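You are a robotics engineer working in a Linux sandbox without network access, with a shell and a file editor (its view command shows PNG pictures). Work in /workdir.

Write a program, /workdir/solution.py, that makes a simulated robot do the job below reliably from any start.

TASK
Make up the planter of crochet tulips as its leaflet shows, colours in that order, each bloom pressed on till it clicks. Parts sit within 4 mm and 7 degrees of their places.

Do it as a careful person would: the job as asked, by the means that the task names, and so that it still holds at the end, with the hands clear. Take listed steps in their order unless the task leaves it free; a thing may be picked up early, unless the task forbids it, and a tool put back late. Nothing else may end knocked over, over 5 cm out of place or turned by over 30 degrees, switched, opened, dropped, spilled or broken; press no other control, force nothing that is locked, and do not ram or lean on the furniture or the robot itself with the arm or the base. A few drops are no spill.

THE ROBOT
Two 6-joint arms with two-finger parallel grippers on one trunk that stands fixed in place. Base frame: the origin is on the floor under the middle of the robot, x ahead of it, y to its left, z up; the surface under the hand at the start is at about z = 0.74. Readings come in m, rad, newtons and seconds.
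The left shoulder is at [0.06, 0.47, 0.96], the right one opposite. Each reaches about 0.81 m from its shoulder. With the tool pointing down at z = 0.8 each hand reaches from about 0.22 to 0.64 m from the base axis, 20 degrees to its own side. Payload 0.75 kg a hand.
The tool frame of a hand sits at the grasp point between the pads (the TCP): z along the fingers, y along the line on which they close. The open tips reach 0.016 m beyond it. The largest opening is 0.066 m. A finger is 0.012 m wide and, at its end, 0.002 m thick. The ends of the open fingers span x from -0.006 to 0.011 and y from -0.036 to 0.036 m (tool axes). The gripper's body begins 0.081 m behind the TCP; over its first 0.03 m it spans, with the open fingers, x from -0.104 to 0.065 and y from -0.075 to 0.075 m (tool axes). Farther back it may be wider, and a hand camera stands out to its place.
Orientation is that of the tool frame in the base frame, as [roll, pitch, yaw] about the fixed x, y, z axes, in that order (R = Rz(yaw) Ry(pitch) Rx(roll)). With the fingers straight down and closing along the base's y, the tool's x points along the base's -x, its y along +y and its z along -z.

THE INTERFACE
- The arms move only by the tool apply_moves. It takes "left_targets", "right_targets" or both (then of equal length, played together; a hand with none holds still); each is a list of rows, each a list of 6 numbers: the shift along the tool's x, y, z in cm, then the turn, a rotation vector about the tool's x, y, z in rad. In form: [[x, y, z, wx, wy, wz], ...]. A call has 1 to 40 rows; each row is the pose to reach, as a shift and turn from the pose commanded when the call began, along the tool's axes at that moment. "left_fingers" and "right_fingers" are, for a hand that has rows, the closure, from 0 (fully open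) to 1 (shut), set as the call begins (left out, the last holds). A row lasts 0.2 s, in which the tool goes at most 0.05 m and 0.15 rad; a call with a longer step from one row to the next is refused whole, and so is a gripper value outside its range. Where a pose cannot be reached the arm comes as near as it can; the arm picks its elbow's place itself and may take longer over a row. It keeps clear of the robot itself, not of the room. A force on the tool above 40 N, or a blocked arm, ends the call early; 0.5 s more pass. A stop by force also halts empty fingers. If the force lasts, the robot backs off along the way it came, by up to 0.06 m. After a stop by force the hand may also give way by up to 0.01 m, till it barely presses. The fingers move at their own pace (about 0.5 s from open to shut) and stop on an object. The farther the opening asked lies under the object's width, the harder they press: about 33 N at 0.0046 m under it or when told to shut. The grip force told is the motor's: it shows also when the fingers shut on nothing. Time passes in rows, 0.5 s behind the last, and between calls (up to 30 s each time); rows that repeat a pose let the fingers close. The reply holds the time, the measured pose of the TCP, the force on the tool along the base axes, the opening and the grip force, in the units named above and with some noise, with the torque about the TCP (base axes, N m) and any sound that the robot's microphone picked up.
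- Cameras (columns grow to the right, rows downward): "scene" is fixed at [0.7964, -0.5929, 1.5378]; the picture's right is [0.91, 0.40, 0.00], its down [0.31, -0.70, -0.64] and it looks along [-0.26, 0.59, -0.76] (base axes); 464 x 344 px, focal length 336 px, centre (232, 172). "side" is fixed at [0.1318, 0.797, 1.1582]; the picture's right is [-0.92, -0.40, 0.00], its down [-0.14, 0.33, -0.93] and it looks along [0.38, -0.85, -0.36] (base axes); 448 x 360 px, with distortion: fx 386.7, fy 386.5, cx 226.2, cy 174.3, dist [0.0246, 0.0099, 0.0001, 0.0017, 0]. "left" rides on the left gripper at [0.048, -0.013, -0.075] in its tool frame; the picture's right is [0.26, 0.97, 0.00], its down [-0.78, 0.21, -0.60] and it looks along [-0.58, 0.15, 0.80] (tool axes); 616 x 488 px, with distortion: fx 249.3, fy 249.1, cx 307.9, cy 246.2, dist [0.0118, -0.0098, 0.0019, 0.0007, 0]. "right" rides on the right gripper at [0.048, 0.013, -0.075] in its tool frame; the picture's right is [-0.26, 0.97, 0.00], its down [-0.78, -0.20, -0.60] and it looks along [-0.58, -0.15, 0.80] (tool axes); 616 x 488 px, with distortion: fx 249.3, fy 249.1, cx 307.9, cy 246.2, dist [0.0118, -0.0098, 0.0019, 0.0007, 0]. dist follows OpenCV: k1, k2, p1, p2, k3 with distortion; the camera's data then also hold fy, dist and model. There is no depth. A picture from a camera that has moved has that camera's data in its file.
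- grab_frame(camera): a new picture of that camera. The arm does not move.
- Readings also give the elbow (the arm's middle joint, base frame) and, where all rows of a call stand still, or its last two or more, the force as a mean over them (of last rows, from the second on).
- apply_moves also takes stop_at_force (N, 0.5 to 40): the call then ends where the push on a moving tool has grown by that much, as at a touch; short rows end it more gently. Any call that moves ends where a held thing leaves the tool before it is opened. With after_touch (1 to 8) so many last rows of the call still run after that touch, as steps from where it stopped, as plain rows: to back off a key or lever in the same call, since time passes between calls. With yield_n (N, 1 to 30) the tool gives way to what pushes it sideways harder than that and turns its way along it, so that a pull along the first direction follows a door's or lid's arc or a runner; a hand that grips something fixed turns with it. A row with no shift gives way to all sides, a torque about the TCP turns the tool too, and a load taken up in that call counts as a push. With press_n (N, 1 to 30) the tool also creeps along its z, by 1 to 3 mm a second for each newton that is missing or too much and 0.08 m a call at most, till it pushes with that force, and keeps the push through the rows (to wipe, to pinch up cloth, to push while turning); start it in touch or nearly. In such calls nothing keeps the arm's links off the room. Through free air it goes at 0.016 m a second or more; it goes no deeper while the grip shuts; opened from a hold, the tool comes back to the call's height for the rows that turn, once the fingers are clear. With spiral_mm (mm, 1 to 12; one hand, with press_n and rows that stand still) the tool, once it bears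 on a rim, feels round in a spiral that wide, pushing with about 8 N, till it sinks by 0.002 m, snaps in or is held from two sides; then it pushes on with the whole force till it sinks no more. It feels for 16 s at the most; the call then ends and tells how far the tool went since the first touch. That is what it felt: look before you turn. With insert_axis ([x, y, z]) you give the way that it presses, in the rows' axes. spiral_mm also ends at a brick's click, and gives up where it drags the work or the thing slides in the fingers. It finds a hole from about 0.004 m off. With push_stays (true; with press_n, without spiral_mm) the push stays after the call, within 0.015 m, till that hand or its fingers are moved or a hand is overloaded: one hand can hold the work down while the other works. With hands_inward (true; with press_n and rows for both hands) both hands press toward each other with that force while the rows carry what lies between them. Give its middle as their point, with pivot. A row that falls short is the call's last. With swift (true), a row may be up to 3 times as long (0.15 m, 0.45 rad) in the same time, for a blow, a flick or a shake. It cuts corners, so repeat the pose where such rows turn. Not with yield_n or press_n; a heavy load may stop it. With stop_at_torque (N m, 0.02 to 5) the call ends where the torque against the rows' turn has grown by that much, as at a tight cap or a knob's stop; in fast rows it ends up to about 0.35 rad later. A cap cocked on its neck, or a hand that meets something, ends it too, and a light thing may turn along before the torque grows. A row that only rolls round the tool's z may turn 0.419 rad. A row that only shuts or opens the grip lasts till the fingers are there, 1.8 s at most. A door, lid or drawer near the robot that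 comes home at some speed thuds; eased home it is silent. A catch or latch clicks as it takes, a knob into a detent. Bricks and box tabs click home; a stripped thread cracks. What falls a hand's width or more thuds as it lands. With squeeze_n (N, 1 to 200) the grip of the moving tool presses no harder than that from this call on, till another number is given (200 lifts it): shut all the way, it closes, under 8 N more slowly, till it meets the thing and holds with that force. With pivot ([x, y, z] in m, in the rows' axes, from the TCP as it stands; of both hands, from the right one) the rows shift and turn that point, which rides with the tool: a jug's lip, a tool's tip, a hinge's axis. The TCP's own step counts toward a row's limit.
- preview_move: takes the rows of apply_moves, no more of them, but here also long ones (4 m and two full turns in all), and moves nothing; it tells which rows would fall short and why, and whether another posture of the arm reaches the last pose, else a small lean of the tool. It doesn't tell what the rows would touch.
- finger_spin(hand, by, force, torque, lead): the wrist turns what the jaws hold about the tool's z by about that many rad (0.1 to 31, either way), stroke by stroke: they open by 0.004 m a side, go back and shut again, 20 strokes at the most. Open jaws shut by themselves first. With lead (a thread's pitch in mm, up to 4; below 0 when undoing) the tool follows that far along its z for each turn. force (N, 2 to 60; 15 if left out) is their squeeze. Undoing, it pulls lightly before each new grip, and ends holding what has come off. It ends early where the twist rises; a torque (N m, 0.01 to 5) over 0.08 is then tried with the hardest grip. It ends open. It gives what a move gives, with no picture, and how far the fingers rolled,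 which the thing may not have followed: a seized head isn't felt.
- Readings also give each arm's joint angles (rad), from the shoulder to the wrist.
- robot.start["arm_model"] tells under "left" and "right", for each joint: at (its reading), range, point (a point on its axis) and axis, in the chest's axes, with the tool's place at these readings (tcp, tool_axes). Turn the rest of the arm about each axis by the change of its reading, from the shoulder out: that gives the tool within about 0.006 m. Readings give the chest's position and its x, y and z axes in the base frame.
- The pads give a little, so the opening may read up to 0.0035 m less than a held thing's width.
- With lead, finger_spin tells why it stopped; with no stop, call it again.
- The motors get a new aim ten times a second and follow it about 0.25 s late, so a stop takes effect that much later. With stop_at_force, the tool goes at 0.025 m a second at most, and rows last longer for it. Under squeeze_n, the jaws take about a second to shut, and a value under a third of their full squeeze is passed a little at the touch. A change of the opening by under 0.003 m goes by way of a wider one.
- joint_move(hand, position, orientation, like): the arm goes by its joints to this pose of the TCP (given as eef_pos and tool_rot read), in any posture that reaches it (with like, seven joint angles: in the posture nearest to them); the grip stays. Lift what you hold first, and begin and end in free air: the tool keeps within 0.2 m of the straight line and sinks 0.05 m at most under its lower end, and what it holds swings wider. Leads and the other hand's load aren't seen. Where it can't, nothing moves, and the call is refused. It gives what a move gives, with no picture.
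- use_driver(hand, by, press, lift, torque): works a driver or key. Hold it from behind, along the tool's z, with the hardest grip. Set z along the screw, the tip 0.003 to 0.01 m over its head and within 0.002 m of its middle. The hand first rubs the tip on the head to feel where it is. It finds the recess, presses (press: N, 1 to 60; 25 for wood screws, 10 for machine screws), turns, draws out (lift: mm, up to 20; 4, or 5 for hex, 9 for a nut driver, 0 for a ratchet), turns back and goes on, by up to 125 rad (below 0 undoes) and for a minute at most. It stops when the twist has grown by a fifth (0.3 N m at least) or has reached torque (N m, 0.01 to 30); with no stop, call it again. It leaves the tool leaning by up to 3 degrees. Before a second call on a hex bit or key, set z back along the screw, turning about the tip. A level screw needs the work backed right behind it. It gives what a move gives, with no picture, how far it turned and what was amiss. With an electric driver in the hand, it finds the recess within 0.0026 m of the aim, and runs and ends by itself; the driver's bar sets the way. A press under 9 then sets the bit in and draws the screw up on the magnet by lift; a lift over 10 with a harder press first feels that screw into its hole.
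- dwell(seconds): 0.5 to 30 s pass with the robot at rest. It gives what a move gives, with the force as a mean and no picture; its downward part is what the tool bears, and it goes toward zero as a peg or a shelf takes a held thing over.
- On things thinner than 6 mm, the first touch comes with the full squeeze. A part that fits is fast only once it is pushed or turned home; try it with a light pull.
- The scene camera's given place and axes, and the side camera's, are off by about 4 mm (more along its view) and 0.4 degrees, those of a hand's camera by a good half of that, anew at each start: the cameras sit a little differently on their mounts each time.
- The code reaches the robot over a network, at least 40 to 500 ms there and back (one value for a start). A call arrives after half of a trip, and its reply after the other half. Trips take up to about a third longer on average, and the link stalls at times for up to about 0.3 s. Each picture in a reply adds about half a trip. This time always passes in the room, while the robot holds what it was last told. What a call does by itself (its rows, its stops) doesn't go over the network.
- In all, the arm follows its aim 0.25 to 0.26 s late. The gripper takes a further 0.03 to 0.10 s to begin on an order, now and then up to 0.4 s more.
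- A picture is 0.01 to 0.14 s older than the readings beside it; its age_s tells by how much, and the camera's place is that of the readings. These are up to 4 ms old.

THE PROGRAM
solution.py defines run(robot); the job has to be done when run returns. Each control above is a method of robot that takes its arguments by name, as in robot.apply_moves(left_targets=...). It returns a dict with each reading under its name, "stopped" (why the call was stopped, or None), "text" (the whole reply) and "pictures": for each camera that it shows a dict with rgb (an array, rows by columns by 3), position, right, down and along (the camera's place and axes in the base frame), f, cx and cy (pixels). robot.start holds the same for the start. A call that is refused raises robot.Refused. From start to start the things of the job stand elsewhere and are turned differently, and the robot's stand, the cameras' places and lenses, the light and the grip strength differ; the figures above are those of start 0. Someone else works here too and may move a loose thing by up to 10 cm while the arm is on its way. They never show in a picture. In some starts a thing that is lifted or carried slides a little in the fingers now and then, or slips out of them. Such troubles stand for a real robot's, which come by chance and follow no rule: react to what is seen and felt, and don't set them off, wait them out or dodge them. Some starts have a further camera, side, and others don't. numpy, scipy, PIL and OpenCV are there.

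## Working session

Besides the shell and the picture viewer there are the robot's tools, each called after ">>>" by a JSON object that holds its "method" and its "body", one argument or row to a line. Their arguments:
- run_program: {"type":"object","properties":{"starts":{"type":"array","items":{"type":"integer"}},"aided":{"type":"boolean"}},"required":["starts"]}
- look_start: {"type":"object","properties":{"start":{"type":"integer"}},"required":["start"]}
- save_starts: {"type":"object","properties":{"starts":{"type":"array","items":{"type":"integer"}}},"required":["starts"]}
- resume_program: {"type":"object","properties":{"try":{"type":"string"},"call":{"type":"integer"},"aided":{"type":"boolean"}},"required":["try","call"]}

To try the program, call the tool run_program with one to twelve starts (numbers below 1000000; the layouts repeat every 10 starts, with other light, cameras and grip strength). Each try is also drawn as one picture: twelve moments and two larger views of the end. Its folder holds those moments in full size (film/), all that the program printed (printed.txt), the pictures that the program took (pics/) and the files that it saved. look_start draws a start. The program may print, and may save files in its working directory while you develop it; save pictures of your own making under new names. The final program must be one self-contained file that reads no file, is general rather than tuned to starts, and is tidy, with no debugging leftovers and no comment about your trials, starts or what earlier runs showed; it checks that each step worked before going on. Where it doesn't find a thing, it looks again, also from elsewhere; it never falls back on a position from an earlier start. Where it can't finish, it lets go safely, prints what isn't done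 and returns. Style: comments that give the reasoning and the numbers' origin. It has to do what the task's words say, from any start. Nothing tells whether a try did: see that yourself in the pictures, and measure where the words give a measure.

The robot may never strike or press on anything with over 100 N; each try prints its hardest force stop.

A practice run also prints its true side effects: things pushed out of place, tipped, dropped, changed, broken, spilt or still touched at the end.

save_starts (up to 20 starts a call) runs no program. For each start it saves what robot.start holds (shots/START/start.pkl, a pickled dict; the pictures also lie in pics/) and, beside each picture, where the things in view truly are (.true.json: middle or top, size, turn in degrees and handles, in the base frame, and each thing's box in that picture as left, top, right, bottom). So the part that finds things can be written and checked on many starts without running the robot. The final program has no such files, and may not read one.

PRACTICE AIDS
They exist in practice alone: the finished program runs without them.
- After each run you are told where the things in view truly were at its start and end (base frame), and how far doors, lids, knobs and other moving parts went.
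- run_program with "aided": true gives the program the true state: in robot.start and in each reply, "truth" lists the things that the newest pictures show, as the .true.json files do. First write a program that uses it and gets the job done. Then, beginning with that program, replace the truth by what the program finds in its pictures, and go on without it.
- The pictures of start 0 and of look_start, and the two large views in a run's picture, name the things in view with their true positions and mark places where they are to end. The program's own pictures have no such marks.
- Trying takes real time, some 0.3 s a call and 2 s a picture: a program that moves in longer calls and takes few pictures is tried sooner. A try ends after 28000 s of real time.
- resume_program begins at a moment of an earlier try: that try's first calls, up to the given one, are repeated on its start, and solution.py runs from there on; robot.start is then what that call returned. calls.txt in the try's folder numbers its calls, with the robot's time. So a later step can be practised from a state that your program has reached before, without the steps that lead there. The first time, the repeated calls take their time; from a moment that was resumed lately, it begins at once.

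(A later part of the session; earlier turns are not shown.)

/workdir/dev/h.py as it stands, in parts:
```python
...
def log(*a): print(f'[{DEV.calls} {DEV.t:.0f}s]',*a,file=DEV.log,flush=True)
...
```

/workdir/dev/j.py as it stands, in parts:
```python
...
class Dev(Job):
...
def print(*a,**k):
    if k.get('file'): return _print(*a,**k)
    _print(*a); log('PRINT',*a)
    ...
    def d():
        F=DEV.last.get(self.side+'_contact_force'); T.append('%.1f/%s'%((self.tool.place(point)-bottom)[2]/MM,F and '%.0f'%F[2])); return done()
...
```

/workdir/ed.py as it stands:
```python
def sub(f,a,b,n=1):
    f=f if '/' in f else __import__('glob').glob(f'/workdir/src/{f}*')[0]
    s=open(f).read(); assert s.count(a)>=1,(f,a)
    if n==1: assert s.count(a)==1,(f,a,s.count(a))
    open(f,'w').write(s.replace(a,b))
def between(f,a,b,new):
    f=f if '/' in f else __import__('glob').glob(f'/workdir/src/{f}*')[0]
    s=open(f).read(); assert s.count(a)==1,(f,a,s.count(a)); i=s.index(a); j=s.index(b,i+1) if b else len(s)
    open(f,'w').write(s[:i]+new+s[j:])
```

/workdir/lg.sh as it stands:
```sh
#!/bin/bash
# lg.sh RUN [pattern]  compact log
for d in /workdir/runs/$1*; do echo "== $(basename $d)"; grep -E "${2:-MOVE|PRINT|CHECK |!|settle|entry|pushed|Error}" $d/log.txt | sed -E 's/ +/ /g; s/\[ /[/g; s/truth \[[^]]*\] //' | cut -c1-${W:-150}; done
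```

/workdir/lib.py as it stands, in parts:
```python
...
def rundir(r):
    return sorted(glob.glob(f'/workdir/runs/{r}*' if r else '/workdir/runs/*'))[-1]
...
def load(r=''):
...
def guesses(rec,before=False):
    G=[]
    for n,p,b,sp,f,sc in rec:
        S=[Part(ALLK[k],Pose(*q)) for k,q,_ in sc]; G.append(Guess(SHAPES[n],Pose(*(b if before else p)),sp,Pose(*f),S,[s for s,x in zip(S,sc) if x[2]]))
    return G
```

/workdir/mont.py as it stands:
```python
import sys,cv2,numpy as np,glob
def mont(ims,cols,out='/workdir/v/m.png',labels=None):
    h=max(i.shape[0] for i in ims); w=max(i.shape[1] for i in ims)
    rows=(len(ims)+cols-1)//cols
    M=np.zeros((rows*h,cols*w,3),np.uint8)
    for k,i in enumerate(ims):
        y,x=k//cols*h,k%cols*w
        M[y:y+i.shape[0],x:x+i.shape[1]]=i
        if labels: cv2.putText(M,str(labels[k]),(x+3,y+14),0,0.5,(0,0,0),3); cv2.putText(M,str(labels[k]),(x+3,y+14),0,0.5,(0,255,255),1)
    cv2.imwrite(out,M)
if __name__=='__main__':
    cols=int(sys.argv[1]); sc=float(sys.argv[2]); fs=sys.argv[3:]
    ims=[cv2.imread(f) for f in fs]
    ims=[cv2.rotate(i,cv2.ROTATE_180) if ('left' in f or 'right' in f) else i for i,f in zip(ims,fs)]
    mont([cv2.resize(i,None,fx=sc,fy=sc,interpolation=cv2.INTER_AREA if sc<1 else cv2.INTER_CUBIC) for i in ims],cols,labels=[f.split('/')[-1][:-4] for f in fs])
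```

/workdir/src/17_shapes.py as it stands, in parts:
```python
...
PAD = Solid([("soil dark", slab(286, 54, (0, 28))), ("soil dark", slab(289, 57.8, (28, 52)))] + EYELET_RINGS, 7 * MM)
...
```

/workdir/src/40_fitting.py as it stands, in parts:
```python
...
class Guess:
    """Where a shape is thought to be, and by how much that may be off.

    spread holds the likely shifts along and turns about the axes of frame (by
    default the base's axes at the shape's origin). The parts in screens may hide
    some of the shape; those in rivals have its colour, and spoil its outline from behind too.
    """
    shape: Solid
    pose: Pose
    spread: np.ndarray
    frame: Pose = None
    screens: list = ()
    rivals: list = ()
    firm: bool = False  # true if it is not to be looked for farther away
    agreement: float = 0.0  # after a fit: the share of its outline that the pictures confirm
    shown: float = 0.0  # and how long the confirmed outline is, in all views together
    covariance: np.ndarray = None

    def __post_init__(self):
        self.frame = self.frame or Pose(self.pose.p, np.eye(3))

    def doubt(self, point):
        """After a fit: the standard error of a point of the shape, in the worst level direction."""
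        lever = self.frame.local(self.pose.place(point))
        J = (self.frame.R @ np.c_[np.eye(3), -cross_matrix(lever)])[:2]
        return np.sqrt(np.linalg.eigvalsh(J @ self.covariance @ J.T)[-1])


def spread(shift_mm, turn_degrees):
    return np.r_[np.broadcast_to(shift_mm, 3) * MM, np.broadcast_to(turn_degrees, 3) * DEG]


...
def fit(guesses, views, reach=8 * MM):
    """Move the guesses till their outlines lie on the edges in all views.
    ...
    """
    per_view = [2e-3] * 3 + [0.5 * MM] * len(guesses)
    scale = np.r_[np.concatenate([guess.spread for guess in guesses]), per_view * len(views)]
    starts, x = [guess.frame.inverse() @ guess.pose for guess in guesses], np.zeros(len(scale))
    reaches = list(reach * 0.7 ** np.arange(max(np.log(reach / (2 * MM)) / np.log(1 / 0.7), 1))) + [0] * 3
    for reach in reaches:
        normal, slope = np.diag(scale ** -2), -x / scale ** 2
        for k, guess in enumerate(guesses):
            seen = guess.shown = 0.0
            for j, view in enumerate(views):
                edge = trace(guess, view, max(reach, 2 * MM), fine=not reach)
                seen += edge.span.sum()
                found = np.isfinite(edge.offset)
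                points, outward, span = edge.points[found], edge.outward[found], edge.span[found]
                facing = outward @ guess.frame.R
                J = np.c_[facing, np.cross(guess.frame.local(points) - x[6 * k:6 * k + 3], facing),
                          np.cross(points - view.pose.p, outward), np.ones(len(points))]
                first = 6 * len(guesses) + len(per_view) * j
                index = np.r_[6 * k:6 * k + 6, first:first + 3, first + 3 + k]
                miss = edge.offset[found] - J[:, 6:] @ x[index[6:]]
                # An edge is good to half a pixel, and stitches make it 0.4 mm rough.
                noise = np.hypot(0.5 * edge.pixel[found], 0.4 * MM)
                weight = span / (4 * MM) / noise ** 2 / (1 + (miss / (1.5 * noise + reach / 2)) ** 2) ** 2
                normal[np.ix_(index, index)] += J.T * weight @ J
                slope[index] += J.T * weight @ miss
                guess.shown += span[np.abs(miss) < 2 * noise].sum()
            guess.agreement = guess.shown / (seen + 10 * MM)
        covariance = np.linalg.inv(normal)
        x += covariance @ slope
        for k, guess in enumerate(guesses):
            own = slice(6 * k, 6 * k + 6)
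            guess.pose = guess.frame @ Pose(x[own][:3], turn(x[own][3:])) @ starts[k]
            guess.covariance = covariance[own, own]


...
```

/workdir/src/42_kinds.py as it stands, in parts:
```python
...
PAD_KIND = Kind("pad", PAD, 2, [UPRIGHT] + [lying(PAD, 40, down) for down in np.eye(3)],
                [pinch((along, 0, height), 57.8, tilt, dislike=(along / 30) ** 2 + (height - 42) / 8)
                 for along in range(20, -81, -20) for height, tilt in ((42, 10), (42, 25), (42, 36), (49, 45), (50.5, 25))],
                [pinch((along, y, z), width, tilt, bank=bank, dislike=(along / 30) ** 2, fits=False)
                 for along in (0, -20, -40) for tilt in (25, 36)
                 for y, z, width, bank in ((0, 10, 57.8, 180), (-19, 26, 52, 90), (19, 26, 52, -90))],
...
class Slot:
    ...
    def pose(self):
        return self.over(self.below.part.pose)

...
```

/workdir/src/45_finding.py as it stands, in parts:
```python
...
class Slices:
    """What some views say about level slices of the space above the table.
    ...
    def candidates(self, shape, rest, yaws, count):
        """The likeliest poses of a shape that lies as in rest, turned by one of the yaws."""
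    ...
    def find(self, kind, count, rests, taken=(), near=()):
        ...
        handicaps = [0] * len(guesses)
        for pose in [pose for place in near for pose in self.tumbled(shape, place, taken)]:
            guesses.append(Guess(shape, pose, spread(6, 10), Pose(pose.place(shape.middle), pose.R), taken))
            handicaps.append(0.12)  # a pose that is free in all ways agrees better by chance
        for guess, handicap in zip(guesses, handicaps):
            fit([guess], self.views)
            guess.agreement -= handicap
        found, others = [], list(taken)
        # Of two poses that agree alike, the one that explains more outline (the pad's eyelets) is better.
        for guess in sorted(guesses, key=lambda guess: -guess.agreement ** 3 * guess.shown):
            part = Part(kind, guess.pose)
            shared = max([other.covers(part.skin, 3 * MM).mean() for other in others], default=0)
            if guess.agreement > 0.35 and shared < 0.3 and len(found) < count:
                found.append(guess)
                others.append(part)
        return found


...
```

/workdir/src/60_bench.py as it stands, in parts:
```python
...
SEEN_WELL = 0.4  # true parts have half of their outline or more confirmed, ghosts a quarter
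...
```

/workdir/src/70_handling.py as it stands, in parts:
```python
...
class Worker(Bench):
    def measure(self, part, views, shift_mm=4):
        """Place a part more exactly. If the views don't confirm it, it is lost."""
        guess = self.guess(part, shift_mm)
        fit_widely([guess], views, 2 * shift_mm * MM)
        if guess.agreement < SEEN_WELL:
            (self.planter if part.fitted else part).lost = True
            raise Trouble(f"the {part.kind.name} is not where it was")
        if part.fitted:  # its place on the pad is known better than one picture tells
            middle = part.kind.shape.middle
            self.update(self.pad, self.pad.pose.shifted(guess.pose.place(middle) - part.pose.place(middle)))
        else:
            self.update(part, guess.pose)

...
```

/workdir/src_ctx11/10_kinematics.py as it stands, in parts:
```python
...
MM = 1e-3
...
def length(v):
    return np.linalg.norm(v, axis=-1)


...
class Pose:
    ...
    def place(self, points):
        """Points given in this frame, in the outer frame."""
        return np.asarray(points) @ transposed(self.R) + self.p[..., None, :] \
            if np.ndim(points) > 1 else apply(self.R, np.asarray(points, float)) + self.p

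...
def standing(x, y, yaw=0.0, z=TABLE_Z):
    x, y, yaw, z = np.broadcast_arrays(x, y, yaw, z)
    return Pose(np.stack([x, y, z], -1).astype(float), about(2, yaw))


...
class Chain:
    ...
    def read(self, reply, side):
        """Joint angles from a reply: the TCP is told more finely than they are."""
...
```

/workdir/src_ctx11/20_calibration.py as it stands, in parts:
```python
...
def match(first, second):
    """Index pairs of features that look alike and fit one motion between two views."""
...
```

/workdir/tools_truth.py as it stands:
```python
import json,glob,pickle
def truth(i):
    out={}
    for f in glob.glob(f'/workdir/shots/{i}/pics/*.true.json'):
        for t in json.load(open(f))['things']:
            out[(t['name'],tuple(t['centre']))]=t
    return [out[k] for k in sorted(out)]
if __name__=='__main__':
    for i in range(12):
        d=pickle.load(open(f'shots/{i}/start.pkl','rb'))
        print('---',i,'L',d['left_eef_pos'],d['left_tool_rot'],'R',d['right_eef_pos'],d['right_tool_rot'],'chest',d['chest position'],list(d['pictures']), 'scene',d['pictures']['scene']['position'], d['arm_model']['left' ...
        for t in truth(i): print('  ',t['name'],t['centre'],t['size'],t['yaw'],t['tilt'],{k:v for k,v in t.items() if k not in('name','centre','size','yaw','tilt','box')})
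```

```bash
cd /workdir && cat > dev/padface.py <<'E'
# which way up does the pad lie?  all 4 rolls fitted at the place that was found, for every tour with a loose pad
exec(open('/workdir/lib.py').read())
import re
def cases(run):
    for l in open(rundir(run)+'/log.txt'):
        m=re.match(r'\[(\d+) .*find pad (\d+) \[\((?:np.float64\()?([\d.]+)\)?, \[([-\d., ]+)\], (?:np.float64\()?([-\d.]+)',l)
        if m: yield int(m[1]),int(m[2]),np.array(eval(m[4]))*MM,float(m[5])
out=[]
for run in sys.argv[1:]:
    link,V,st=load(run)
    for call,n,p,up in cases(run):
        if call<70 and int(run[-1])%3: continue
        W=[v for v in V if v.call<=call][-n:]
        t=[t for v in W for t in v.truth if 'pad' in t['name']][-1]
        S=Slices(W); res=[]
        c=np.array(t['centre'])
        for rest in PAD_KIND.rests[:1]+[PAD_KIND.rests[2],PAD_KIND.rests[3]]:
            C=S.candidates(PAD,rest,np.arange(0,np.pi if abs(rest.R[2,2])>.99 else 2*np.pi,7*MM/.147),4)
            C=[q for q in C if length((q.place(PAD.middle)-c)[:2])<.04][:1]
            for q in C:
              for flip in ([0] if abs(rest.R[2,2])>.99 else [0,1]):
                m=q.place(PAD.middle); F=standing(*m[:2],np.pi*flip,0)@standing(*-m[:2],0,0)
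                g=Guess(PAD,F@q,spread((8,8,5),(.5,.5,10) if abs(rest.R[2,2])>.99 else (4,4,10))); fit([g],W)
                res.append('z%.0f a%.2f s%.0f'%(g.pose.R[2,2],g.agreement,g.shown/MM))
        print(run,call,'tilt',t['tilt'],'found',up,'|',*[r+' |' for r in res],flush=True)
E
export OMP_NUM_THREADS=1 OPENBLAS_NUM_THREADS=1
(timeout 550 python3 dev/padface.py 054_start135 054_start138 054_start134 051_start115 051_start119 051_start125 049_start100 049_start104 > /tmp/o1 2>&1 &
timeout 550 python3 dev/padface.py 050_start110 050_start111 050_start112 050_start113 050_start114 050_start116 050_start117 050_start118 050_start120 049_start107 > /tmp/o2 2>&1; wait); cat /tmp/o1 /tmp/o2 | cut -c1-200
```

```text
054_start135 173 tilt 0 found -1.0 | z1 a0.83 s9198 | z0 a0.75 s7243 | z-0 a0.81 s7226 | z-1 a0.90 s7282 |
054_start138 218 tilt 0 found -1.0 | z1 a0.79 s4388 | z-0 a0.78 s3355 | z0 a0.82 s3344 | z-1 a0.90 s3835 |
054_start134 287 tilt 0 found 1.0 | z1 a0.83 s8690 | z-0 a0.76 s5770 | z0 a0.70 s5628 | z-1 a0.86 s6026 |
051_start115 183 tilt 180 found 0.09 | z1 a0.17 s2757 | z-0 a0.16 s1936 | z0 a0.07 s1147 | z-1 a0.31 s3657 |
051_start115 312 tilt 180 found -1.0 | z1 a0.10 s1568 | z0 a0.16 s1948 | z0 a0.10 s1619 | z-1 a0.13 s1566 |
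051_start119 66 tilt 0 found 1.0 | z1 a0.80 s12090 | z-0 a0.77 s8366 | z0 a0.60 s8200 | z-1 a0.80 s8632 |
051_start119 192 tilt 0 found 1.0 | z1 a0.18 s2052 | z0 a0.17 s1548 | z-0 a0.22 s1797 | z-1 a0.24 s1912 |
051_start125 143 tilt 10 found 0.98 | z1 a0.27 s3838 | z-0 a0.28 s3249 | z0 a0.24 s3024 | z-1 a0.29 s3046 |
049_start100 66 tilt 0 found 1.0 | z1 a0.78 s11711 | z0 a0.60 s8110 | z-0 a0.77 s8354 | z-1 a0.82 s8732 |
049_start100 166 tilt 0 found 1.0 | z1 a0.78 s11879 | z0 a0.61 s8216 | z-0 a0.76 s8260 | z-1 a0.81 s8758 |
049_start104 233 tilt 0 found 1.0 | z1 a0.72 s3401 | z0 a0.54 s2323 | z-0 a0.75 s2455 | z-1 a0.76 s2504 |
049_start104 295 tilt 0 found 1.0 | z1 a0.74 s3442 | z0 a0.54 s2332 | z-0 a0.76 s2473 | z-1 a0.77 s2520 |
049_start104 357 tilt 0 found 1.0 | z1 a0.71 s3335 | z0 a0.54 s2296 | z-0 a0.75 s2462 | z-1 a0.76 s2583 |
049_start104 419 tilt 0 found 1.0 | z1 a0.72 s3416 | z0 a0.55 s2384 | z-0 a0.74 s2435 | z-1 a0.78 s2671 |
049_start104 481 tilt 0 found 1.0 | z1 a0.72 s3365 | z0 a0.56 s2380 | z-0 a0.78 s2522 | z-1 a0.78 s2622 |
049_start104 543 tilt 0 found 1.0 | z1 a0.64 s2979 | z0 a0.56 s2381 | z-0 a0.77 s2493 | z-1 a0.78 s2612 |
050_start110 66 tilt 0 found 1.0 | z1 a0.81 s12127 | z0 a0.61 s8143 | z-0 a0.78 s8414 | z-1 a0.81 s8635 |
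050_start110 164 tilt 0 found 1.0 | z1 a0.87 s6224 | z-0 a0.77 s4268 | z0 a0.75 s4086 | z-1 a0.92 s5111 |
050_start111 144 tilt 0 found 1.0 | z1 a0.86 s12904 | z0 a0.62 s8521 | z-0 a0.78 s8569 | z-1 a0.83 s8849 |
050_start111 209 tilt 0 found 1.0 | z1 a0.79 s12242 | z-0 a0.58 s8207 | z-0 a0.75 s8316 | z-1 a0.77 s8459 |
050_start112 173 tilt 0 found 1.0 | z1 a0.82 s12710 | z0 a0.73 s9355 | z-0 a0.72 s9580 | z-1 a0.84 s9634 |
050_start113 66 tilt 0 found 1.0 | z1 a0.89 s13299 | z-0 a0.87 s9358 | z0 a0.70 s9192 | z-1 a0.92 s9567 |
050_start113 215 tilt 0 found 1.0 | z1 a0.77 s6221 | z-0 a0.72 s4264 | z0 a0.71 s4268 | z-1 a0.80 s4319 |
050_start114 234 tilt 0 found 1.0 | z1 a0.87 s11201 | z-0 a0.76 s8332 | z-0 a0.81 s8426 | z-1 a0.91 s8463 |
050_start116 66 tilt 0 found 1.0 | z1 a0.86 s12626 | z0 a0.61 s8395 | z-0 a0.82 s8569 | z-1 a0.84 s8891 |
050_start116 145 tilt 0 found 1.0 | z1 a0.82 s10807 | z0 a0.68 s8053 | z-0 a0.76 s7939 | z-1 a0.86 s8296 |
050_start117 158 tilt 0 found 1.0 | z1 a0.80 s8107 | z0 a0.65 s5388 | z-0 a0.70 s5475 | z-1 a0.81 s5825 |
050_start118 182 tilt 0 found 1.0 | z1 a0.77 s4865 | z-0 a0.70 s3442 | z0 a0.80 s3438 | z-1 a0.83 s3635 |
050_start120 66 tilt 0 found 1.0 | z1 a0.80 s11951 | z0 a0.60 s7948 | z-0 a0.75 s8092 | z-1 a0.80 s8481 |
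050_start120 162 tilt 0 found 1.0 | z1 a0.87 s6126 | z-0 a0.78 s4170 | z0 a0.79 s4241 | z-1 a0.90 s4694 |
049_start107 160 tilt 0 found 1.0 | z1 a0.88 s10920 | z-0 a0.81 s7355 | z0 a0.70 s7252 | z-1 a0.87 s7521 |
```

```bash
cd /workdir && rm -rf src_ctx12 && cp -r src src_ctx12 && python3 - <<'E'
from ed import *
sub('40','''    covariance: np.ndarray = None
''','''    marked: float = 0.0  # the same share for its marks alone (the pad's eyelets); 0.25 if none are in view
    covariance: np.ndarray = None
''')
sub('40','''            seen = guess.shown = 0.0
''','''            seen, shown = np.zeros((2, len(guess.shape.hulls)))
''')
sub('40','''                seen += edge.span.sum()
''','''                np.add.at(seen, edge.piece, edge.span)
''')
sub('40','''                guess.shown += span[np.abs(miss) < 2 * noise].sum()
            guess.agreement = guess.shown / (seen + 10 * MM)
''','''                np.add.at(shown, edge.piece[found], span * (np.abs(miss) < 2 * noise))
            guess.shown, guess.agreement = shown.sum(), shown.sum() / (seen.sum() + 10 * MM)
            guess.marked = (shown @ guess.shape.flat + 25 * MM) / (seen @ guess.shape.flat + 100 * MM)
''')
sub('45','''        # Of two poses that agree alike, the one that explains more outline (the pad's eyelets) is better.
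        for guess in sorted(guesses, key=lambda guess: -guess.agreement ** 3 * guess.shown):''','''        # Of two poses that agree alike, the one that explains more is better. Only its eyelets tell the pad's top.
        for guess in sorted(guesses, key=lambda guess: -guess.agreement ** 3 * guess.shown * guess.marked):''')
E
sed -i "s/res.append('z%.0f a%.2f s%.0f'%(g.pose.R\[2,2\],g.agreement,g.shown\/MM))/res.append('z%.0f a%.2f m%.2f =%.0f'%(g.pose.R[2,2],g.agreement,g.marked,g.agreement**3*g.shown*g.marked\/MM))/" dev/padface.py
cat > dev/padmark.py <<'E'
exec(open('/workdir/lib.py').read())
for run in sys.argv[1:]:
    link,V,st=load(run); out=[]
    for v in V:
        for rec in v.fits[:1]:
            if len(rec)==1 and rec[0][0]=='PAD' and sum(any(r is rec for r in w.fits) for w in V)==1:
                g=guesses(rec)[0]; fit([g],[v],2*MM); t=[t for t in v.truth if 'pad' in t['name']]
                out.append('%d:z%.0f/t%s a%.2f m%.2f'%(v.n if hasattr(v,'n') else V.index(v),g.pose.R[2,2],t[0]['tilt'] if t else '?',g.agreement,g.marked))
    print(run,*out,sep=' | ',flush=True)
E
export OMP_NUM_THREADS=1 OPENBLAS_NUM_THREADS=1
(timeout 550 python3 dev/padface.py 054_start135 054_start138 054_start134 049_start104 050_start110 050_start118 > /tmp/o1 2>&1 &
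timeout 550 python3 dev/padmark.py $(ls runs | grep -E '^05[0134]') > /tmp/o2 2>&1; wait); cat /tmp/o1 /tmp/o2 | cut -c1-260
```

```text
054_start135 173 tilt 0 found -1.0 | z1 a0.83 m0.49 =2541 | z0 a0.75 m0.01 =44 | z-0 a0.81 m0.02 =88 | z-1 a0.90 m0.25 =1344 |
054_start138 218 tilt 0 found -1.0 | z1 a0.79 m0.49 =1051 | z-0 a0.78 m0.05 =82 | z0 a0.82 m0.12 =222 | z-1 a0.90 m0.25 =707 |
054_start134 287 tilt 0 found 1.0 | z1 a0.83 m0.71 =3566 | z-0 a0.76 m0.03 =87 | z0 a0.70 m0.02 =43 | z-1 a0.86 m0.25 =942 |
049_start104 233 tilt 0 found 1.0 | z1 a0.72 m0.50 =633 | z0 a0.54 m0.02 =8 | z-0 a0.75 m0.25 =256 | z-1 a0.76 m0.25 =272 |
049_start104 295 tilt 0 found 1.0 | z1 a0.74 m0.54 =743 | z0 a0.54 m0.02 =8 | z-0 a0.76 m0.25 =273 | z-1 a0.77 m0.25 =286 |
049_start104 357 tilt 0 found 1.0 | z1 a0.71 m0.51 =610 | z0 a0.54 m0.02 =9 | z-0 a0.75 m0.25 =263 | z-1 a0.76 m0.25 =285 |
049_start104 419 tilt 0 found 1.0 | z1 a0.72 m0.51 =645 | z0 a0.55 m0.02 =9 | z-0 a0.74 m0.25 =248 | z-1 a0.78 m0.25 =312 |
049_start104 481 tilt 0 found 1.0 | z1 a0.72 m0.52 =659 | z0 a0.56 m0.02 =9 | z-0 a0.78 m0.25 =298 | z-1 a0.78 m0.25 =313 |
049_start104 543 tilt 0 found 1.0 | z1 a0.64 m0.39 =302 | z0 a0.56 m0.02 =9 | z-0 a0.77 m0.25 =280 | z-1 a0.78 m0.25 =311 |
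050_start110 66 tilt 0 found 1.0 | z1 a0.81 m0.67 =4285 | z0 a0.61 m0.01 =15 | z-0 a0.78 m0.06 =240 | z-1 a0.81 m0.25 =1157 |
050_start110 164 tilt 0 found 1.0 | z1 a0.87 m0.68 =2755 | z-0 a0.77 m0.04 =77 | z0 a0.75 m0.05 =93 | z-1 a0.92 m0.25 =980 |
050_start118 182 tilt 0 found 1.0 | z1 a0.77 m0.51 =1162 | z-0 a0.70 m0.05 =57 | z0 a0.80 m0.12 =209 | z-1 a0.83 m0.25 =527 |
050_start110 | 34:z1/t0 a0.88 m0.61 | 69:z1/t0 a0.84 m0.64
050_start111 | 30:z1/t0 a0.83 m0.68 | 62:z1/t0 a0.03 m0.09 | 93:z1/t0 a0.76 m0.71 | 96:z1/t0 a0.94 m0.67 | 100:z1/t0 a0.91 m0.62
050_start112 | 37:z1/t0 a0.93 m0.63 | 69:z1/t0 a0.92 m0.62
050_start113 | 34:z1/t0 a0.98 m0.71 | 37:z1/t0 a0.98 m0.71 | 45:z1/t0 a0.96 m0.69 | 77:z1/t0 a0.86 m0.65
050_start114 | 65:z1/t0 a0.95 m0.67 | 97:z1/t0 a0.94 m0.69 | 100:z1/t0 a0.97 m0.69 | 114:z1/t0 a0.91 m0.59
050_start115 | 30:z1/t0 a0.94 m0.64 | 33:z1/t0 a0.94 m0.64 | 37:z1/t0 a0.94 m0.64
050_start116 | 30:z1/t0 a0.83 m0.71 | 62:z1/t0 a0.95 m0.71 | 65:z1/t0 a0.97 m0.69 | 69:z1/t0 a0.95 m0.67
050_start117 | 34:z1/t0 a0.93 m0.63 | 66:z1/t0 a0.84 m0.63 | 69:z1/t0 a0.84 m0.60 | 73:z1/t0 a0.82 m0.61
050_start118 | 38:z1/t0 a0.75 m0.71 | 73:z1/t0 a0.96 m0.67
050_start119 | 34:z1/t0 a0.89 m0.67 | 37:z1/t0 a0.93 m0.62 | 41:z1/t0 a0.95 m0.66
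050_start120 | 34:z1/t0 a0.84 m0.61 | 69:z1/t0 a0.91 m0.66 | 70:z1/t0 a0.86 m0.65 | 71:z1/t0 a0.90 m0.64
050_start121 | 30:z1/t0 a0.88 m0.70 | 33:z1/t0 a0.94 m0.64 | 37:z1/t0 a0.91 m0.62
051_start115 | 30:z1/t0 a0.96 m0.68 | 33:z1/t0 a0.96 m0.68 | 37:z1/t0 a0.94 m0.64 | 130:z-1/t180 a0.48 m0.25 | 133:z-1/t180 a0.86 m0.25 | 134:z-1/t180 a0.91 m0.25 | 137:z-1/t180 a0.80 m0.25
051_start119 | 34:z1/t0 a0.84 m0.66 | 37:z1/t0 a0.93 m0.61 | 41:z1/t0 a0.93 m0.62 | 73:z1/t0 a0.88 m0.65
051_start122 | 39:z1/t0 a0.91 m0.62
051_start123 | 30:z1/t0 a0.97 m0.70 | 33:z1/t0 a0.96 m0.67 | 41:z1/t0 a0.93 m0.62
051_start124 | 38:z1/t0 a0.87 m0.62 | 41:z1/t0 a0.79 m0.63 | 49:z1/t0 a0.87 m0.58
051_start125 | 30:z1/t0 a0.95 m0.66 | 62:z1/t10 a0.96 m0.72 | 65:z1/t0 a0.89 m0.71 | 99:z1/t0 a0.93 m0.62
051_start126 | 30:z1/t0 a0.85 m0.67 | 33:z1/t0 a0.97 m0.71 | 37:z1/t0 a0.93 m0.63
051_start127 | 34:z1/t0 a0.93 m0.64 | 37:z1/t0 a0.85 m0.61 | 41:z1/t0 a0.80 m0.63
051_start128 | 38:z1/t0 a0.77 m0.68 | 41:z1/t0 a0.97 m0.70 | 54:z1/t0 a0.95 m0.67
051_start130 | 34:z1/t0 a0.91 m0.65 | 37:z1/t0 a0.95 m0.66 | 41:z1/t0 a0.95 m0.66
053_start115 | 0:z-1/t180 a0.61 m0.25 | 3:z0/t90 a0.90 m0.25 | 4:z0/t90 a0.84 m0.58
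054_start131 | 30:z1/t0 a0.84 m0.67 | 33:z1/t0 a0.94 m0.63 | 37:z1/t0 a0.93 m0.64
054_start132 | 37:z1/t0 a0.93 m0.62
054_start133 | 89:z1/t0 a0.96 m0.70 | 92:z1/t0 a0.98 m0.71 | 104:z1/t0 a0.96 m0.68
054_start134 | 65:z1/t0 a0.95 m0.69 | 68:z1/t0 a0.96 m0.67 | 76:z1/t0 a0.04 m0.10 | 107:z1/t0 a0.88 m0.62
054_start135 | 30:z1/t0 a0.93 m0.63 | 33:z1/t0 a0.92 m0.62 | 37:z1/t0 a0.78 m0.60 | 68:z-1/t0 a0.96 m0.25 | 69:z-1/t0 a0.97 m0.25 | 70:z-1/t0 a0.97 m0.25 | 73:z0/t90 a0.90 m0.25 | 74:z0/t90 a0.57 m0.09
054_start136 | 34:z1/t0 a0.80 m0.69 | 37:z1/t0 a0.97 m0.70 | 41:z1/t0 a0.98 m0.71
054_start137 | 34:z1/t0 a0.92 m0.63 | 37:z1/t0 a0.84 m0.58 | 41:z1/t0 a0.81 m0.63
054_start138 | 38:z1/t0 a0.80 m0.71 | 41:z1/t0 a0.95 m0.68 | 45:z1/t0 a0.96 m0.67 | 77:z-1/t0 a0.85 m0.25 | 80:z0/t90 a0.85 m0.25 | 81:z0/t90 a0.54 m0.09
054_start139 | 34:z1/t0 a0.83 m0.65 | 37:z1/t0 a0.92 m0.58 | 41:z1/t0 a0.95 m0.66
054_start140 | 34:z1/t0 a0.89 m0.58 | 37:z1/t0 a0.92 m0.59 | 41:z1/t0 a0.89 m0.60
```

```bash
cd /workdir && python3 - <<'E'
from ed import *
sub('45','guess.shown * guess.marked)','guess.shown * guess.marked ** 2)')
sub('70','''        if guess.agreement < SEEN_WELL:
            (self.planter if part.fitted else part).lost = True''','''        if guess.agreement < SEEN_WELL or guess.marked < 0.15:  # true eyelets get 0.5 or more, a plain face 0.1
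            (self.planter if part.fitted else part).lost = True''')
E
W=200 ./lg.sh 054_start132 'MOVE|PRINT|CHECK |entry|pushed|lower|settle|comedown' | sed -n '/leaf pair/,$p' | head -120
```

```text
[331 626s] MOVE leaf pair left 3.2 from [48.3 36.9] slot 6 [53.1 10.3] h-89 t36 at [0. 0. 17.]
[352 671s] entry [-0. -0.1 86.3]
[364 686s] lower 86.3/3 75.9/3 64.0/2 53.2/2 41.5/2 30.5/2 20.6/2 9.7/2 0.0/5 0.0/7 -0.0/10 -0.1/9
[366 686s] pushed [-0.3 -0. 0.1] F None
[370 690s] CHECK 6 leaf pair 0.5 True [-1.7 -0.5 0.5] [0.4 0.3 -0.7] d[-2.2 -7.7 -1.3] yaw10.0 tilt0 z[0.8, 0.872]
[371 696s] MOVE leaf pair left 2.6 from [61.4 41.1] slot 8 [43.5 8.5] h-77 t52 at [0. 0. 17.]
[388 739s] entry [-0.2 -0.4 96. ]
[400 754s] lower 96.0/4 84.9/2 72.0/2 58.4/4 46.0/3 34.0/4 22.6/3 9.9/2 0.2/2 -0.2/7 -0.1/8 -0.1/10
[402 754s] pushed [0.8 0.4 -0.3] F None
[406 758s] CHECK 8 leaf pair 0.3 True [0.8 0.8 0.3] [-0.1 -0.3 0.5] d[-2.6 -6. -1.1] yaw-169.0 tilt0 z[0.8, 0.872]
[407 764s] MOVE leaf pair left 5.0 from [23.4 22.3] slot 10 [33.7 6.4] h-77 t36 at [-0. 0. 17.]
[422 812s] entry [-0. -0.7 108.6]
[434 828s] lower 108.6/4 94.0/3 80.6/3 66.8/2 51.9/1 39.1/4 24.5/3 11.3/3 -0.1/3 -0.1/6 -0.5/9 -0.6/9
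[436 828s] pushed [1. -2.5 0.9] F None
[440 833s] CHECK 10 leaf pair 0.4 True [0.3 -0.3 1. ] [-0.1 0.1 -0.1] d[-3.4 -6.2 -1.5] yaw12.0 tilt0 z[0.8, 0.872]
[441 838s] MOVE leaf pair left 5.5 from [76.3 48.6] rest [64.4 49.1] h-36 t49 at [2.5 17.5 46. ]
[463 884s] MOVE leaf pair left 1.9 from [64.8 49.2] slot 7 [48. 10.9] h-76 t52 at [0. 0. 17.]
[480 926s] entry [0.1 -0.2 107.5]
[492 940s] lower 107.5/2 94.6/3 80.6/3 66.2/3 51.9/2 38.2/3 24.8/2 11.1/2 0.7/5 0.3/8 0.1/9 -0.0/10
[494 940s] pushed [1.4 0.3 -0.4] F None
[498 945s] CHECK 7 leaf pair 0.9 True [0.7 1.7 -0.2] [0.6 0.1 0.5] d[-2.5 -6.8 -0.7] yaw12.0 tilt0 z[0.8, 0.872]
[499 951s] MOVE leaf pair left 6.1 from [66.5 16.1] rest [50.8 40.5] h-46 t49 at [-2.5 17.5 46. ]
[520 990s] MOVE leaf pair left 2.0 from [50.9 40.3] slot 9 [38.3 8.8] h-77 t52 at [0. 0. 17.]
[536 1024s] entry [-0.2 -0.8 95.4]
[548 1040s] lower 95.4/3 81.7/3 70.9/2 58.7/4 45.9/3 31.9/4 21.4/2 7.6/2 -0.1/4 -0.4/8 -0.4/10 -0.5/14
[550 1040s] pushed [-0.2 -0.6 -0.8] F None
[554 1044s] CHECK 9 leaf pair 0.4 True [-0.6 -0.5 -0.2] [0.1 -0.3 0.2] d[-2.4 -6.1 -0.6] yaw12.0 tilt0 z[0.8, 0.872]
[569 1095s] CHECK 6 leaf pair 0.3 True [-1.4 -0.1 0.7] [0.2 0.1 -0.8] d[-2.3 -7.1 -1.1] yaw11.0 tilt0 z[0.8, 0.872]
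[569 1095s] CHECK 7 leaf pair 0.2 False [0.5 1.8 0.2] [0.3 0.2 -15.8] d[-1.8 -6.1 -0.7] yaw-5.0 tilt0 z[0.8, 0.872]
[569 1095s] CHECK 8 leaf pair 0.2 True [0.6 1.2 0.3] [0. -0. 0.2] d[-2.5 -6.5 -0.8] yaw-168.0 tilt0 z[0.8, 0.872]
[569 1095s] CHECK 9 leaf pair 0.2 True [-0.3 -0.6 0.2] [-0.1 0. 0.3] d[-2.2 -5.9 -0.6] yaw12.0 tilt0 z[0.8, 0.872]
[569 1095s] CHECK 10 leaf pair 0.2 True [0.7 -1.1 0.3] [-0.4 0. 0. ] d[-2.7 -5.3 -0.7] yaw12.0 tilt0 z[0.8, 0.872]
[573 1109s] CHECK 7 leaf pair 0.4 False [0.1 1.8 0.7] [0.1 0.2 -15.9] d[-1.9 -6.1 -0.9] yaw-5.0 tilt0 z[0.8, 0.872]
[577 1123s] CHECK 7 leaf pair 0.4 False [0.3 0.4 -0.4] [0.1 0.4 -16.2] d[-2.1 -5.7 -0.2] yaw-5.0 tilt0 z[0.8, 0.872]
[581 1133s] CHECK 7 leaf pair 0.4 False [0.4 1.8 0.5] [0.1 0. -15.9] d[-2. -6.1 -0.9] yaw-5.0 tilt0 z[0.8, 0.872]
[584 1140s] CHECK 7 leaf pair 0.4 False [0.1 1.7 0.5] [0. 0.1 -15.9] d[-2. -6.1 -0.7] yaw-5.0 tilt0 z[0.8, 0.872]
[588 1153s] CHECK 7 leaf pair 0.4 False [-0. 1.4 0.3] [0. 0.2 -16. ] d[-2.1 -6. -0.6] yaw-5.0 tilt0 z[0.8, 0.872]
[592 1162s] CHECK 7 leaf pair 0.4 False [0. 1.7 0.4] [-0. 0.2 -16. ] d[-2.1 -6. -0.7] yaw-5.0 tilt0 z[0.8, 0.872]
[596 1175s] CHECK 7 leaf pair 0.4 False [-0.1 1.6 0.8] [-0. 0. -15.8] d[-2.1 -6. -1. ] yaw-5.0 tilt0 z[0.8, 0.872]
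[600 1188s] CHECK 7 leaf pair 0.4 False [0.2 1.5 0.6] [-0.1 -0.1 -15.9] d[-2.2 -5.5 -0.9] yaw-5.0 tilt0 z[0.8, 0.872]
[612 1224s] CHECK 6 leaf pair 0.3 True [-1.3 -0.9 0. ] [0.1 0. -1. ] d[-2.3 -6.8 -0.7] yaw11.0 tilt0 z[0.8, 0.872]
[612 1224s] CHECK 7 leaf pair 0.2 False [0.5 1.5 0.1] [0.2 0.2 -16.2] d[-1.8 -6.2 -0.7] yaw-5.0 tilt0 z[0.8, 0.872]
[612 1224s] CHECK 8 leaf pair 0.2 True [0.8 0.5 -0.2] [0.1 0.1 -0.1] d[-2.5 -6. -0.5] yaw-168.0 tilt0 z[0.8, 0.872]
[612 1224s] CHECK 9 leaf pair 0.2 True [-0.2 -0.6 0.1] [0.1 0. 0.2] d[-2.2 -6.1 -0.6] yaw12.0 tilt0 z[0.8, 0.872]
[612 1224s] CHECK 10 leaf pair 0.2 True [0.9 -1. 0.4] [-0.2 0.1 0.2] d[-2.9 -5.8 -0.9] yaw12.0 tilt0 z[0.8, 0.872]
[612 1224s] MOVE red bloom left 0.0 from [37.1 36.8] slot 11 [53.3 10.4] h-18 t35 at [0. 0. 24.]
[628 1259s] entry [0.8 0.1 11.1]
[633 1265s] lower 11.1/2 6.6/2 3.8/3 1.2/3 0.4/4
[642 1272s] pushed [0.7 -0.3 1. ] F None
[646 1277s] CHECK 11 red bloom 0.4 True [-1.5 0.1 1.4] [-0.3 -1.1 -0. ] d[-1. -7.1 -1.7] yaw-119.0 tilt0 z[0.877, 0.917]
[647 1283s] MOVE yellow bloom right 0.9 from [68.2 -14.8] slot 12 [48. 10.9] h72 t56 at [0. 0. 28.]
[658 1307s] settle miss [-1.6 -1. -1.8] F [-6.2, -3.2, 0.6]
[675 1343s] entry [-0. 0.4 10.7]
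[680 1349s] lower 10.7/2 5.3/2 3.8/3 2.3/3 0.4/6
[689 1356s] pushed [-1.9 -4.4 1.2] F None
[693 1361s] CHECK 12 yellow bloom 0.5 True [-1.3 1. 0.7] [-0.1 -0.7 -0. ] d[-1.8 -7. -1. ] yaw-80.0 tilt0 z[0.899, 0.939]
[694 1367s] MOVE purple bloom right 0.1 from [58.3 -25.2] slot 13 [43.4 8.2] h72 t45 at [0. 0. 24.]
[710 1402s] entry [0.2 -0.4 7. ]
[715 1408s] lower 7.0/2 4.3/2 2.5/4 1.4/4 0.4/4
[718 1409s] pushed [-0.6 -0.6 0.1] F None
[722 1414s] CHECK 13 purple bloom 0.3 True [-0.8 0.6 0.4] [-0.2 0.4 -0. ] d[-2.9 -6.4 -0.7] yaw-166.0 tilt0 z[0.887, 0.927]
[723 1419s] MOVE white bloom right 0.1 from [49.3 -29.6] slot 14 [38.3 8.8] h42 t35 at [0. 0. 24.]
[740 1454s] entry [0.1 -0.2 8.2]
[745 1460s] lower 8.2/2 5.3/2 1.2/1 0.9/3 -0.2/5
[752 1464s] pushed [-0.4 -1.1 -0.2] F None
[756 1469s] CHECK 14 white bloom 0.4 True [-0.6 1.4 0.6] [-1.4 -0.7 0. ] d[50.4 -12.4 -0.9] yaw-166.0 tilt0 z[0.887, 0.927]
[757 1475s] MOVE pink bloom right 2.4 from [74.4 -21.1] slot 15 [33.7 6.2] h19 t56 at [0. 0. 28.]
[782 1521s] entry [0.5 -1.2 8.6]
[787 1527s] lower 8.6/3 6.3/3 2.9/2 1.7/4 0.8/4
[796 1534s] pushed [-0.7 2.8 0.8] F None
[800 1539s] CHECK 15 pink bloom 0.4 False [-0.5 -3.1 1.1] [1.5 -0.2 -0. ] d[94.7 18.4 -13.3] yaw-166.0 tilt0 z[0.887, 0.927]
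[806 1562s] CHECK 15 pink bloom 0.3 False [-0.1 -4.9 0.7] [1.9 0. 0. ] d[94.9 19.3 -12.9] yaw-166.0 tilt0 z[0.887, 0.927]
[806 1562s] MOVE adjust 15 pink bloom left 0.0 h14 t35
[816 1583s] entry [-0.6 -1.7 0.7]
[825 1590s] pushed [-0.3 4. -1. ] F None
[829 1595s] CHECK 15 pink bloom 0.3 False [-1.6 -3.2 -0.5] [1.8 -0.7 0. ] d[97.8 19.8 -13.1] yaw-166.0 tilt0 z[0.887, 0.927]
[835 1612s] CHECK 15 pink bloom 0.4 False [-2.5 -5. 1.2] [1.7 -0.3 0. ] d[97.2 20.2 -12.8] yaw-166.0 tilt0 z[0.887, 0.927]
[835 1612s] MOVE adjust 15 pink bloom left 0.0 h13 t35
[845 1635s] entry [-3.4 -0.9 1.3]
[852 1639s] pushed [-1. 4.7 -0.1] F None
[856 1645s] CHECK 15 pink bloom 0.4 True [-0.8 1.7 -0.3] [0.2 -0.4 -0. ] d[95.4 15.4 -13.3] yaw-166.0 tilt0 z[0.887, 0.927]
[870 1692s] CHECK 6 leaf pair 0.4 True [-1.3 -0.3 0.8] [0. 0.3 -1.2] d[-2.4 -7.2 -1.2] yaw10.0 tilt0 z[0.8, 0.872]
[870 1692s] CHECK 7 leaf pair 0.3 False [-0.1 1.2 0.5] [0. 0.1 -15.9] d[-2.3 -6.3 -0.9] yaw-5.0 tilt0 z[0.8, 0.872]
[870 1692s] CHECK 8 leaf pair 0.2 True [0. 1.3 0.8] [0. -0.1 0.2] d[-2.6 -6.7 -1.1] yaw-169.0 tilt0 z[0.8, 0.872]
[870 1692s] CHECK 9 leaf pair 0.2 True [-0.5 -0.5 0.1] [-0.2 -0.2 0.2] d[-2.7 -5.7 -0.6] yaw12.0 tilt0 z[0.8, 0.872]
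[870 1692s] CHECK 10 leaf pair 0.3 True [0.2 -0.7 0. ] [0.3 -0.1 0.3] d[-2.9 -4.4 -0.4] yaw11.0 tilt0 z[0.8, 0.872]
[870 1692s] CHECK 11 red bloom 0.4 True [-0.9 0.9 1.2] [-0.6 0. 0. ] d[-2.7 -7.5 -1.3] yaw-119.0 tilt0 z[0.877, 0.917]
[870 1692s] CHECK 12 yellow bloom 0.2 True [-1. 0.4 0.8] [0.2 -0.4 -0. ] d[-2.3 -6.7 -0.9] yaw-81.0 tilt0 z[0.899, 0.939]
[870 1692s] CHECK 13 purple bloom 0.2 True [-1. 0.5 0.9] [0.1 -0. -0. ] d[-2.5 -6. -1. ] yaw-166.0 tilt0 z[0.887, 0.927]
[870 1692s] CHECK 14 white bloom 0.2 True [-1.5 0.5 0.4] [0.2 -0.9 -0. ] d[50.1 -11.6 -0.6] yaw-166.0 tilt0 z[0.887, 0.927]
[870 1692s] CHECK 15 pink bloom 0.3 True [0. -0.4 0.3] [0.2 0. -0. ] d[94.2 15. -12.5] yaw-166.0 tilt0 z[0.887, 0.927]
[870 1692s] MOVE toadstool left 0.6 from [71.3 36.6] slot 16 [28.5 6.9] h56 t45 at [0. 0. 45.5]
[885 1736s] entry [-0. -0.7 16.9]
[894 1747s] lower 16.9/2 14.3/3 10.7/3 8.5/3 5.3/3 2.7/2 0.1/4 0.0/8 -0.1/10
[896 1747s] pushed [0.7 1. 0.3] F None
[900 1752s] CHECK 16 toadstool 0.6 True [-0.6 1. 0.1] [0.7 -0.3 0. ] d[-1.8 -3.6 -0.9] yaw-152.0 tilt0 z[0.78, 0.839]
[915 1801s] CHECK 6 leaf pair 0.3 True [-1. -0.5 0.5] [-0.1 -0.1 -1.2] d[-2.4 -7.4 -0.8] yaw10.0 tilt0 z[0.8, 0.872]
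[915 1801s] CHECK 7 leaf pair 0.3 False [0.3 0.9 0.1] [0. -0.1 -16.2] d[-2.5 -6.2 -0.4] yaw-5.0 tilt0 z[0.8, 0.872]
[915 1801s] CHECK 8 leaf pair 0.3 True [0.2 0.8 0.4] [0.1 0. 0.3] d[-2.8 -6.3 -0.7] yaw-169.0 tilt0 z[0.8, 0.872]
[915 1801s] CHECK 9 leaf pair 0.3 True [-0.5 -0. 0.5] [0.1 -0.2 0.9] d[-2.8 -5.9 -0.7] yaw12.0 tilt0 z[0.8, 0.872]
[915 1801s] CHECK 10 leaf pair 0.3 True [0.3 -0.4 0.6] [-0.1 -0. 0.3] d[-2.9 -5. -0.7] yaw11.0 tilt0 z[0.8, 0.872]
[915 1801s] CHECK 11 red bloom 0.4 True [-0.8 0.7 1.2] [-0.1 -0.7 -0. ] d[-2.7 -7.4 -1.1] yaw-119.0 tilt0 z[0.877, 0.917]
[915 1801s] CHECK 12 yellow bloom 0.3 True [-0.9 0.2 0.6] [0.2 -0.7 -0. ] d[-2.3 -6.5 -0.6] yaw-81.0 tilt0 z[0.899, 0.939]
[915 1801s] CHECK 13 purple bloom 0.3 True [-1.1 0.4 0.7] [0.1 -0.9 -0. ] d[-2.4 -5.7 -0.6] yaw-166.0 tilt0 z[0.887, 0.927]
[915 1801s] CHECK 14 white bloom 0.2 True [-0.7 0.5 0.8] [-0.5 -0.6 -0. ] d[49.4 -11.4 -0.6] yaw-166.0 tilt0 z[0.887, 0.927]
[915 1801s] CHECK 15 pink bloom 0.3 True [-0.1 0.7 0.9] [-0. 0.2 0. ] d[94.5 14. -12.8] yaw-166.0 tilt0 z[0.887, 0.927]
[915 1801s] CHECK 16 toadstool 0.5 True [-0.6 0. 0.1] [0. 0.1 0. ] d[-2.8 -3.8 -0.5] yaw-152.0 tilt0 z[0.78, 0.839]
[915 1801s] PRINT END done=16/17
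```

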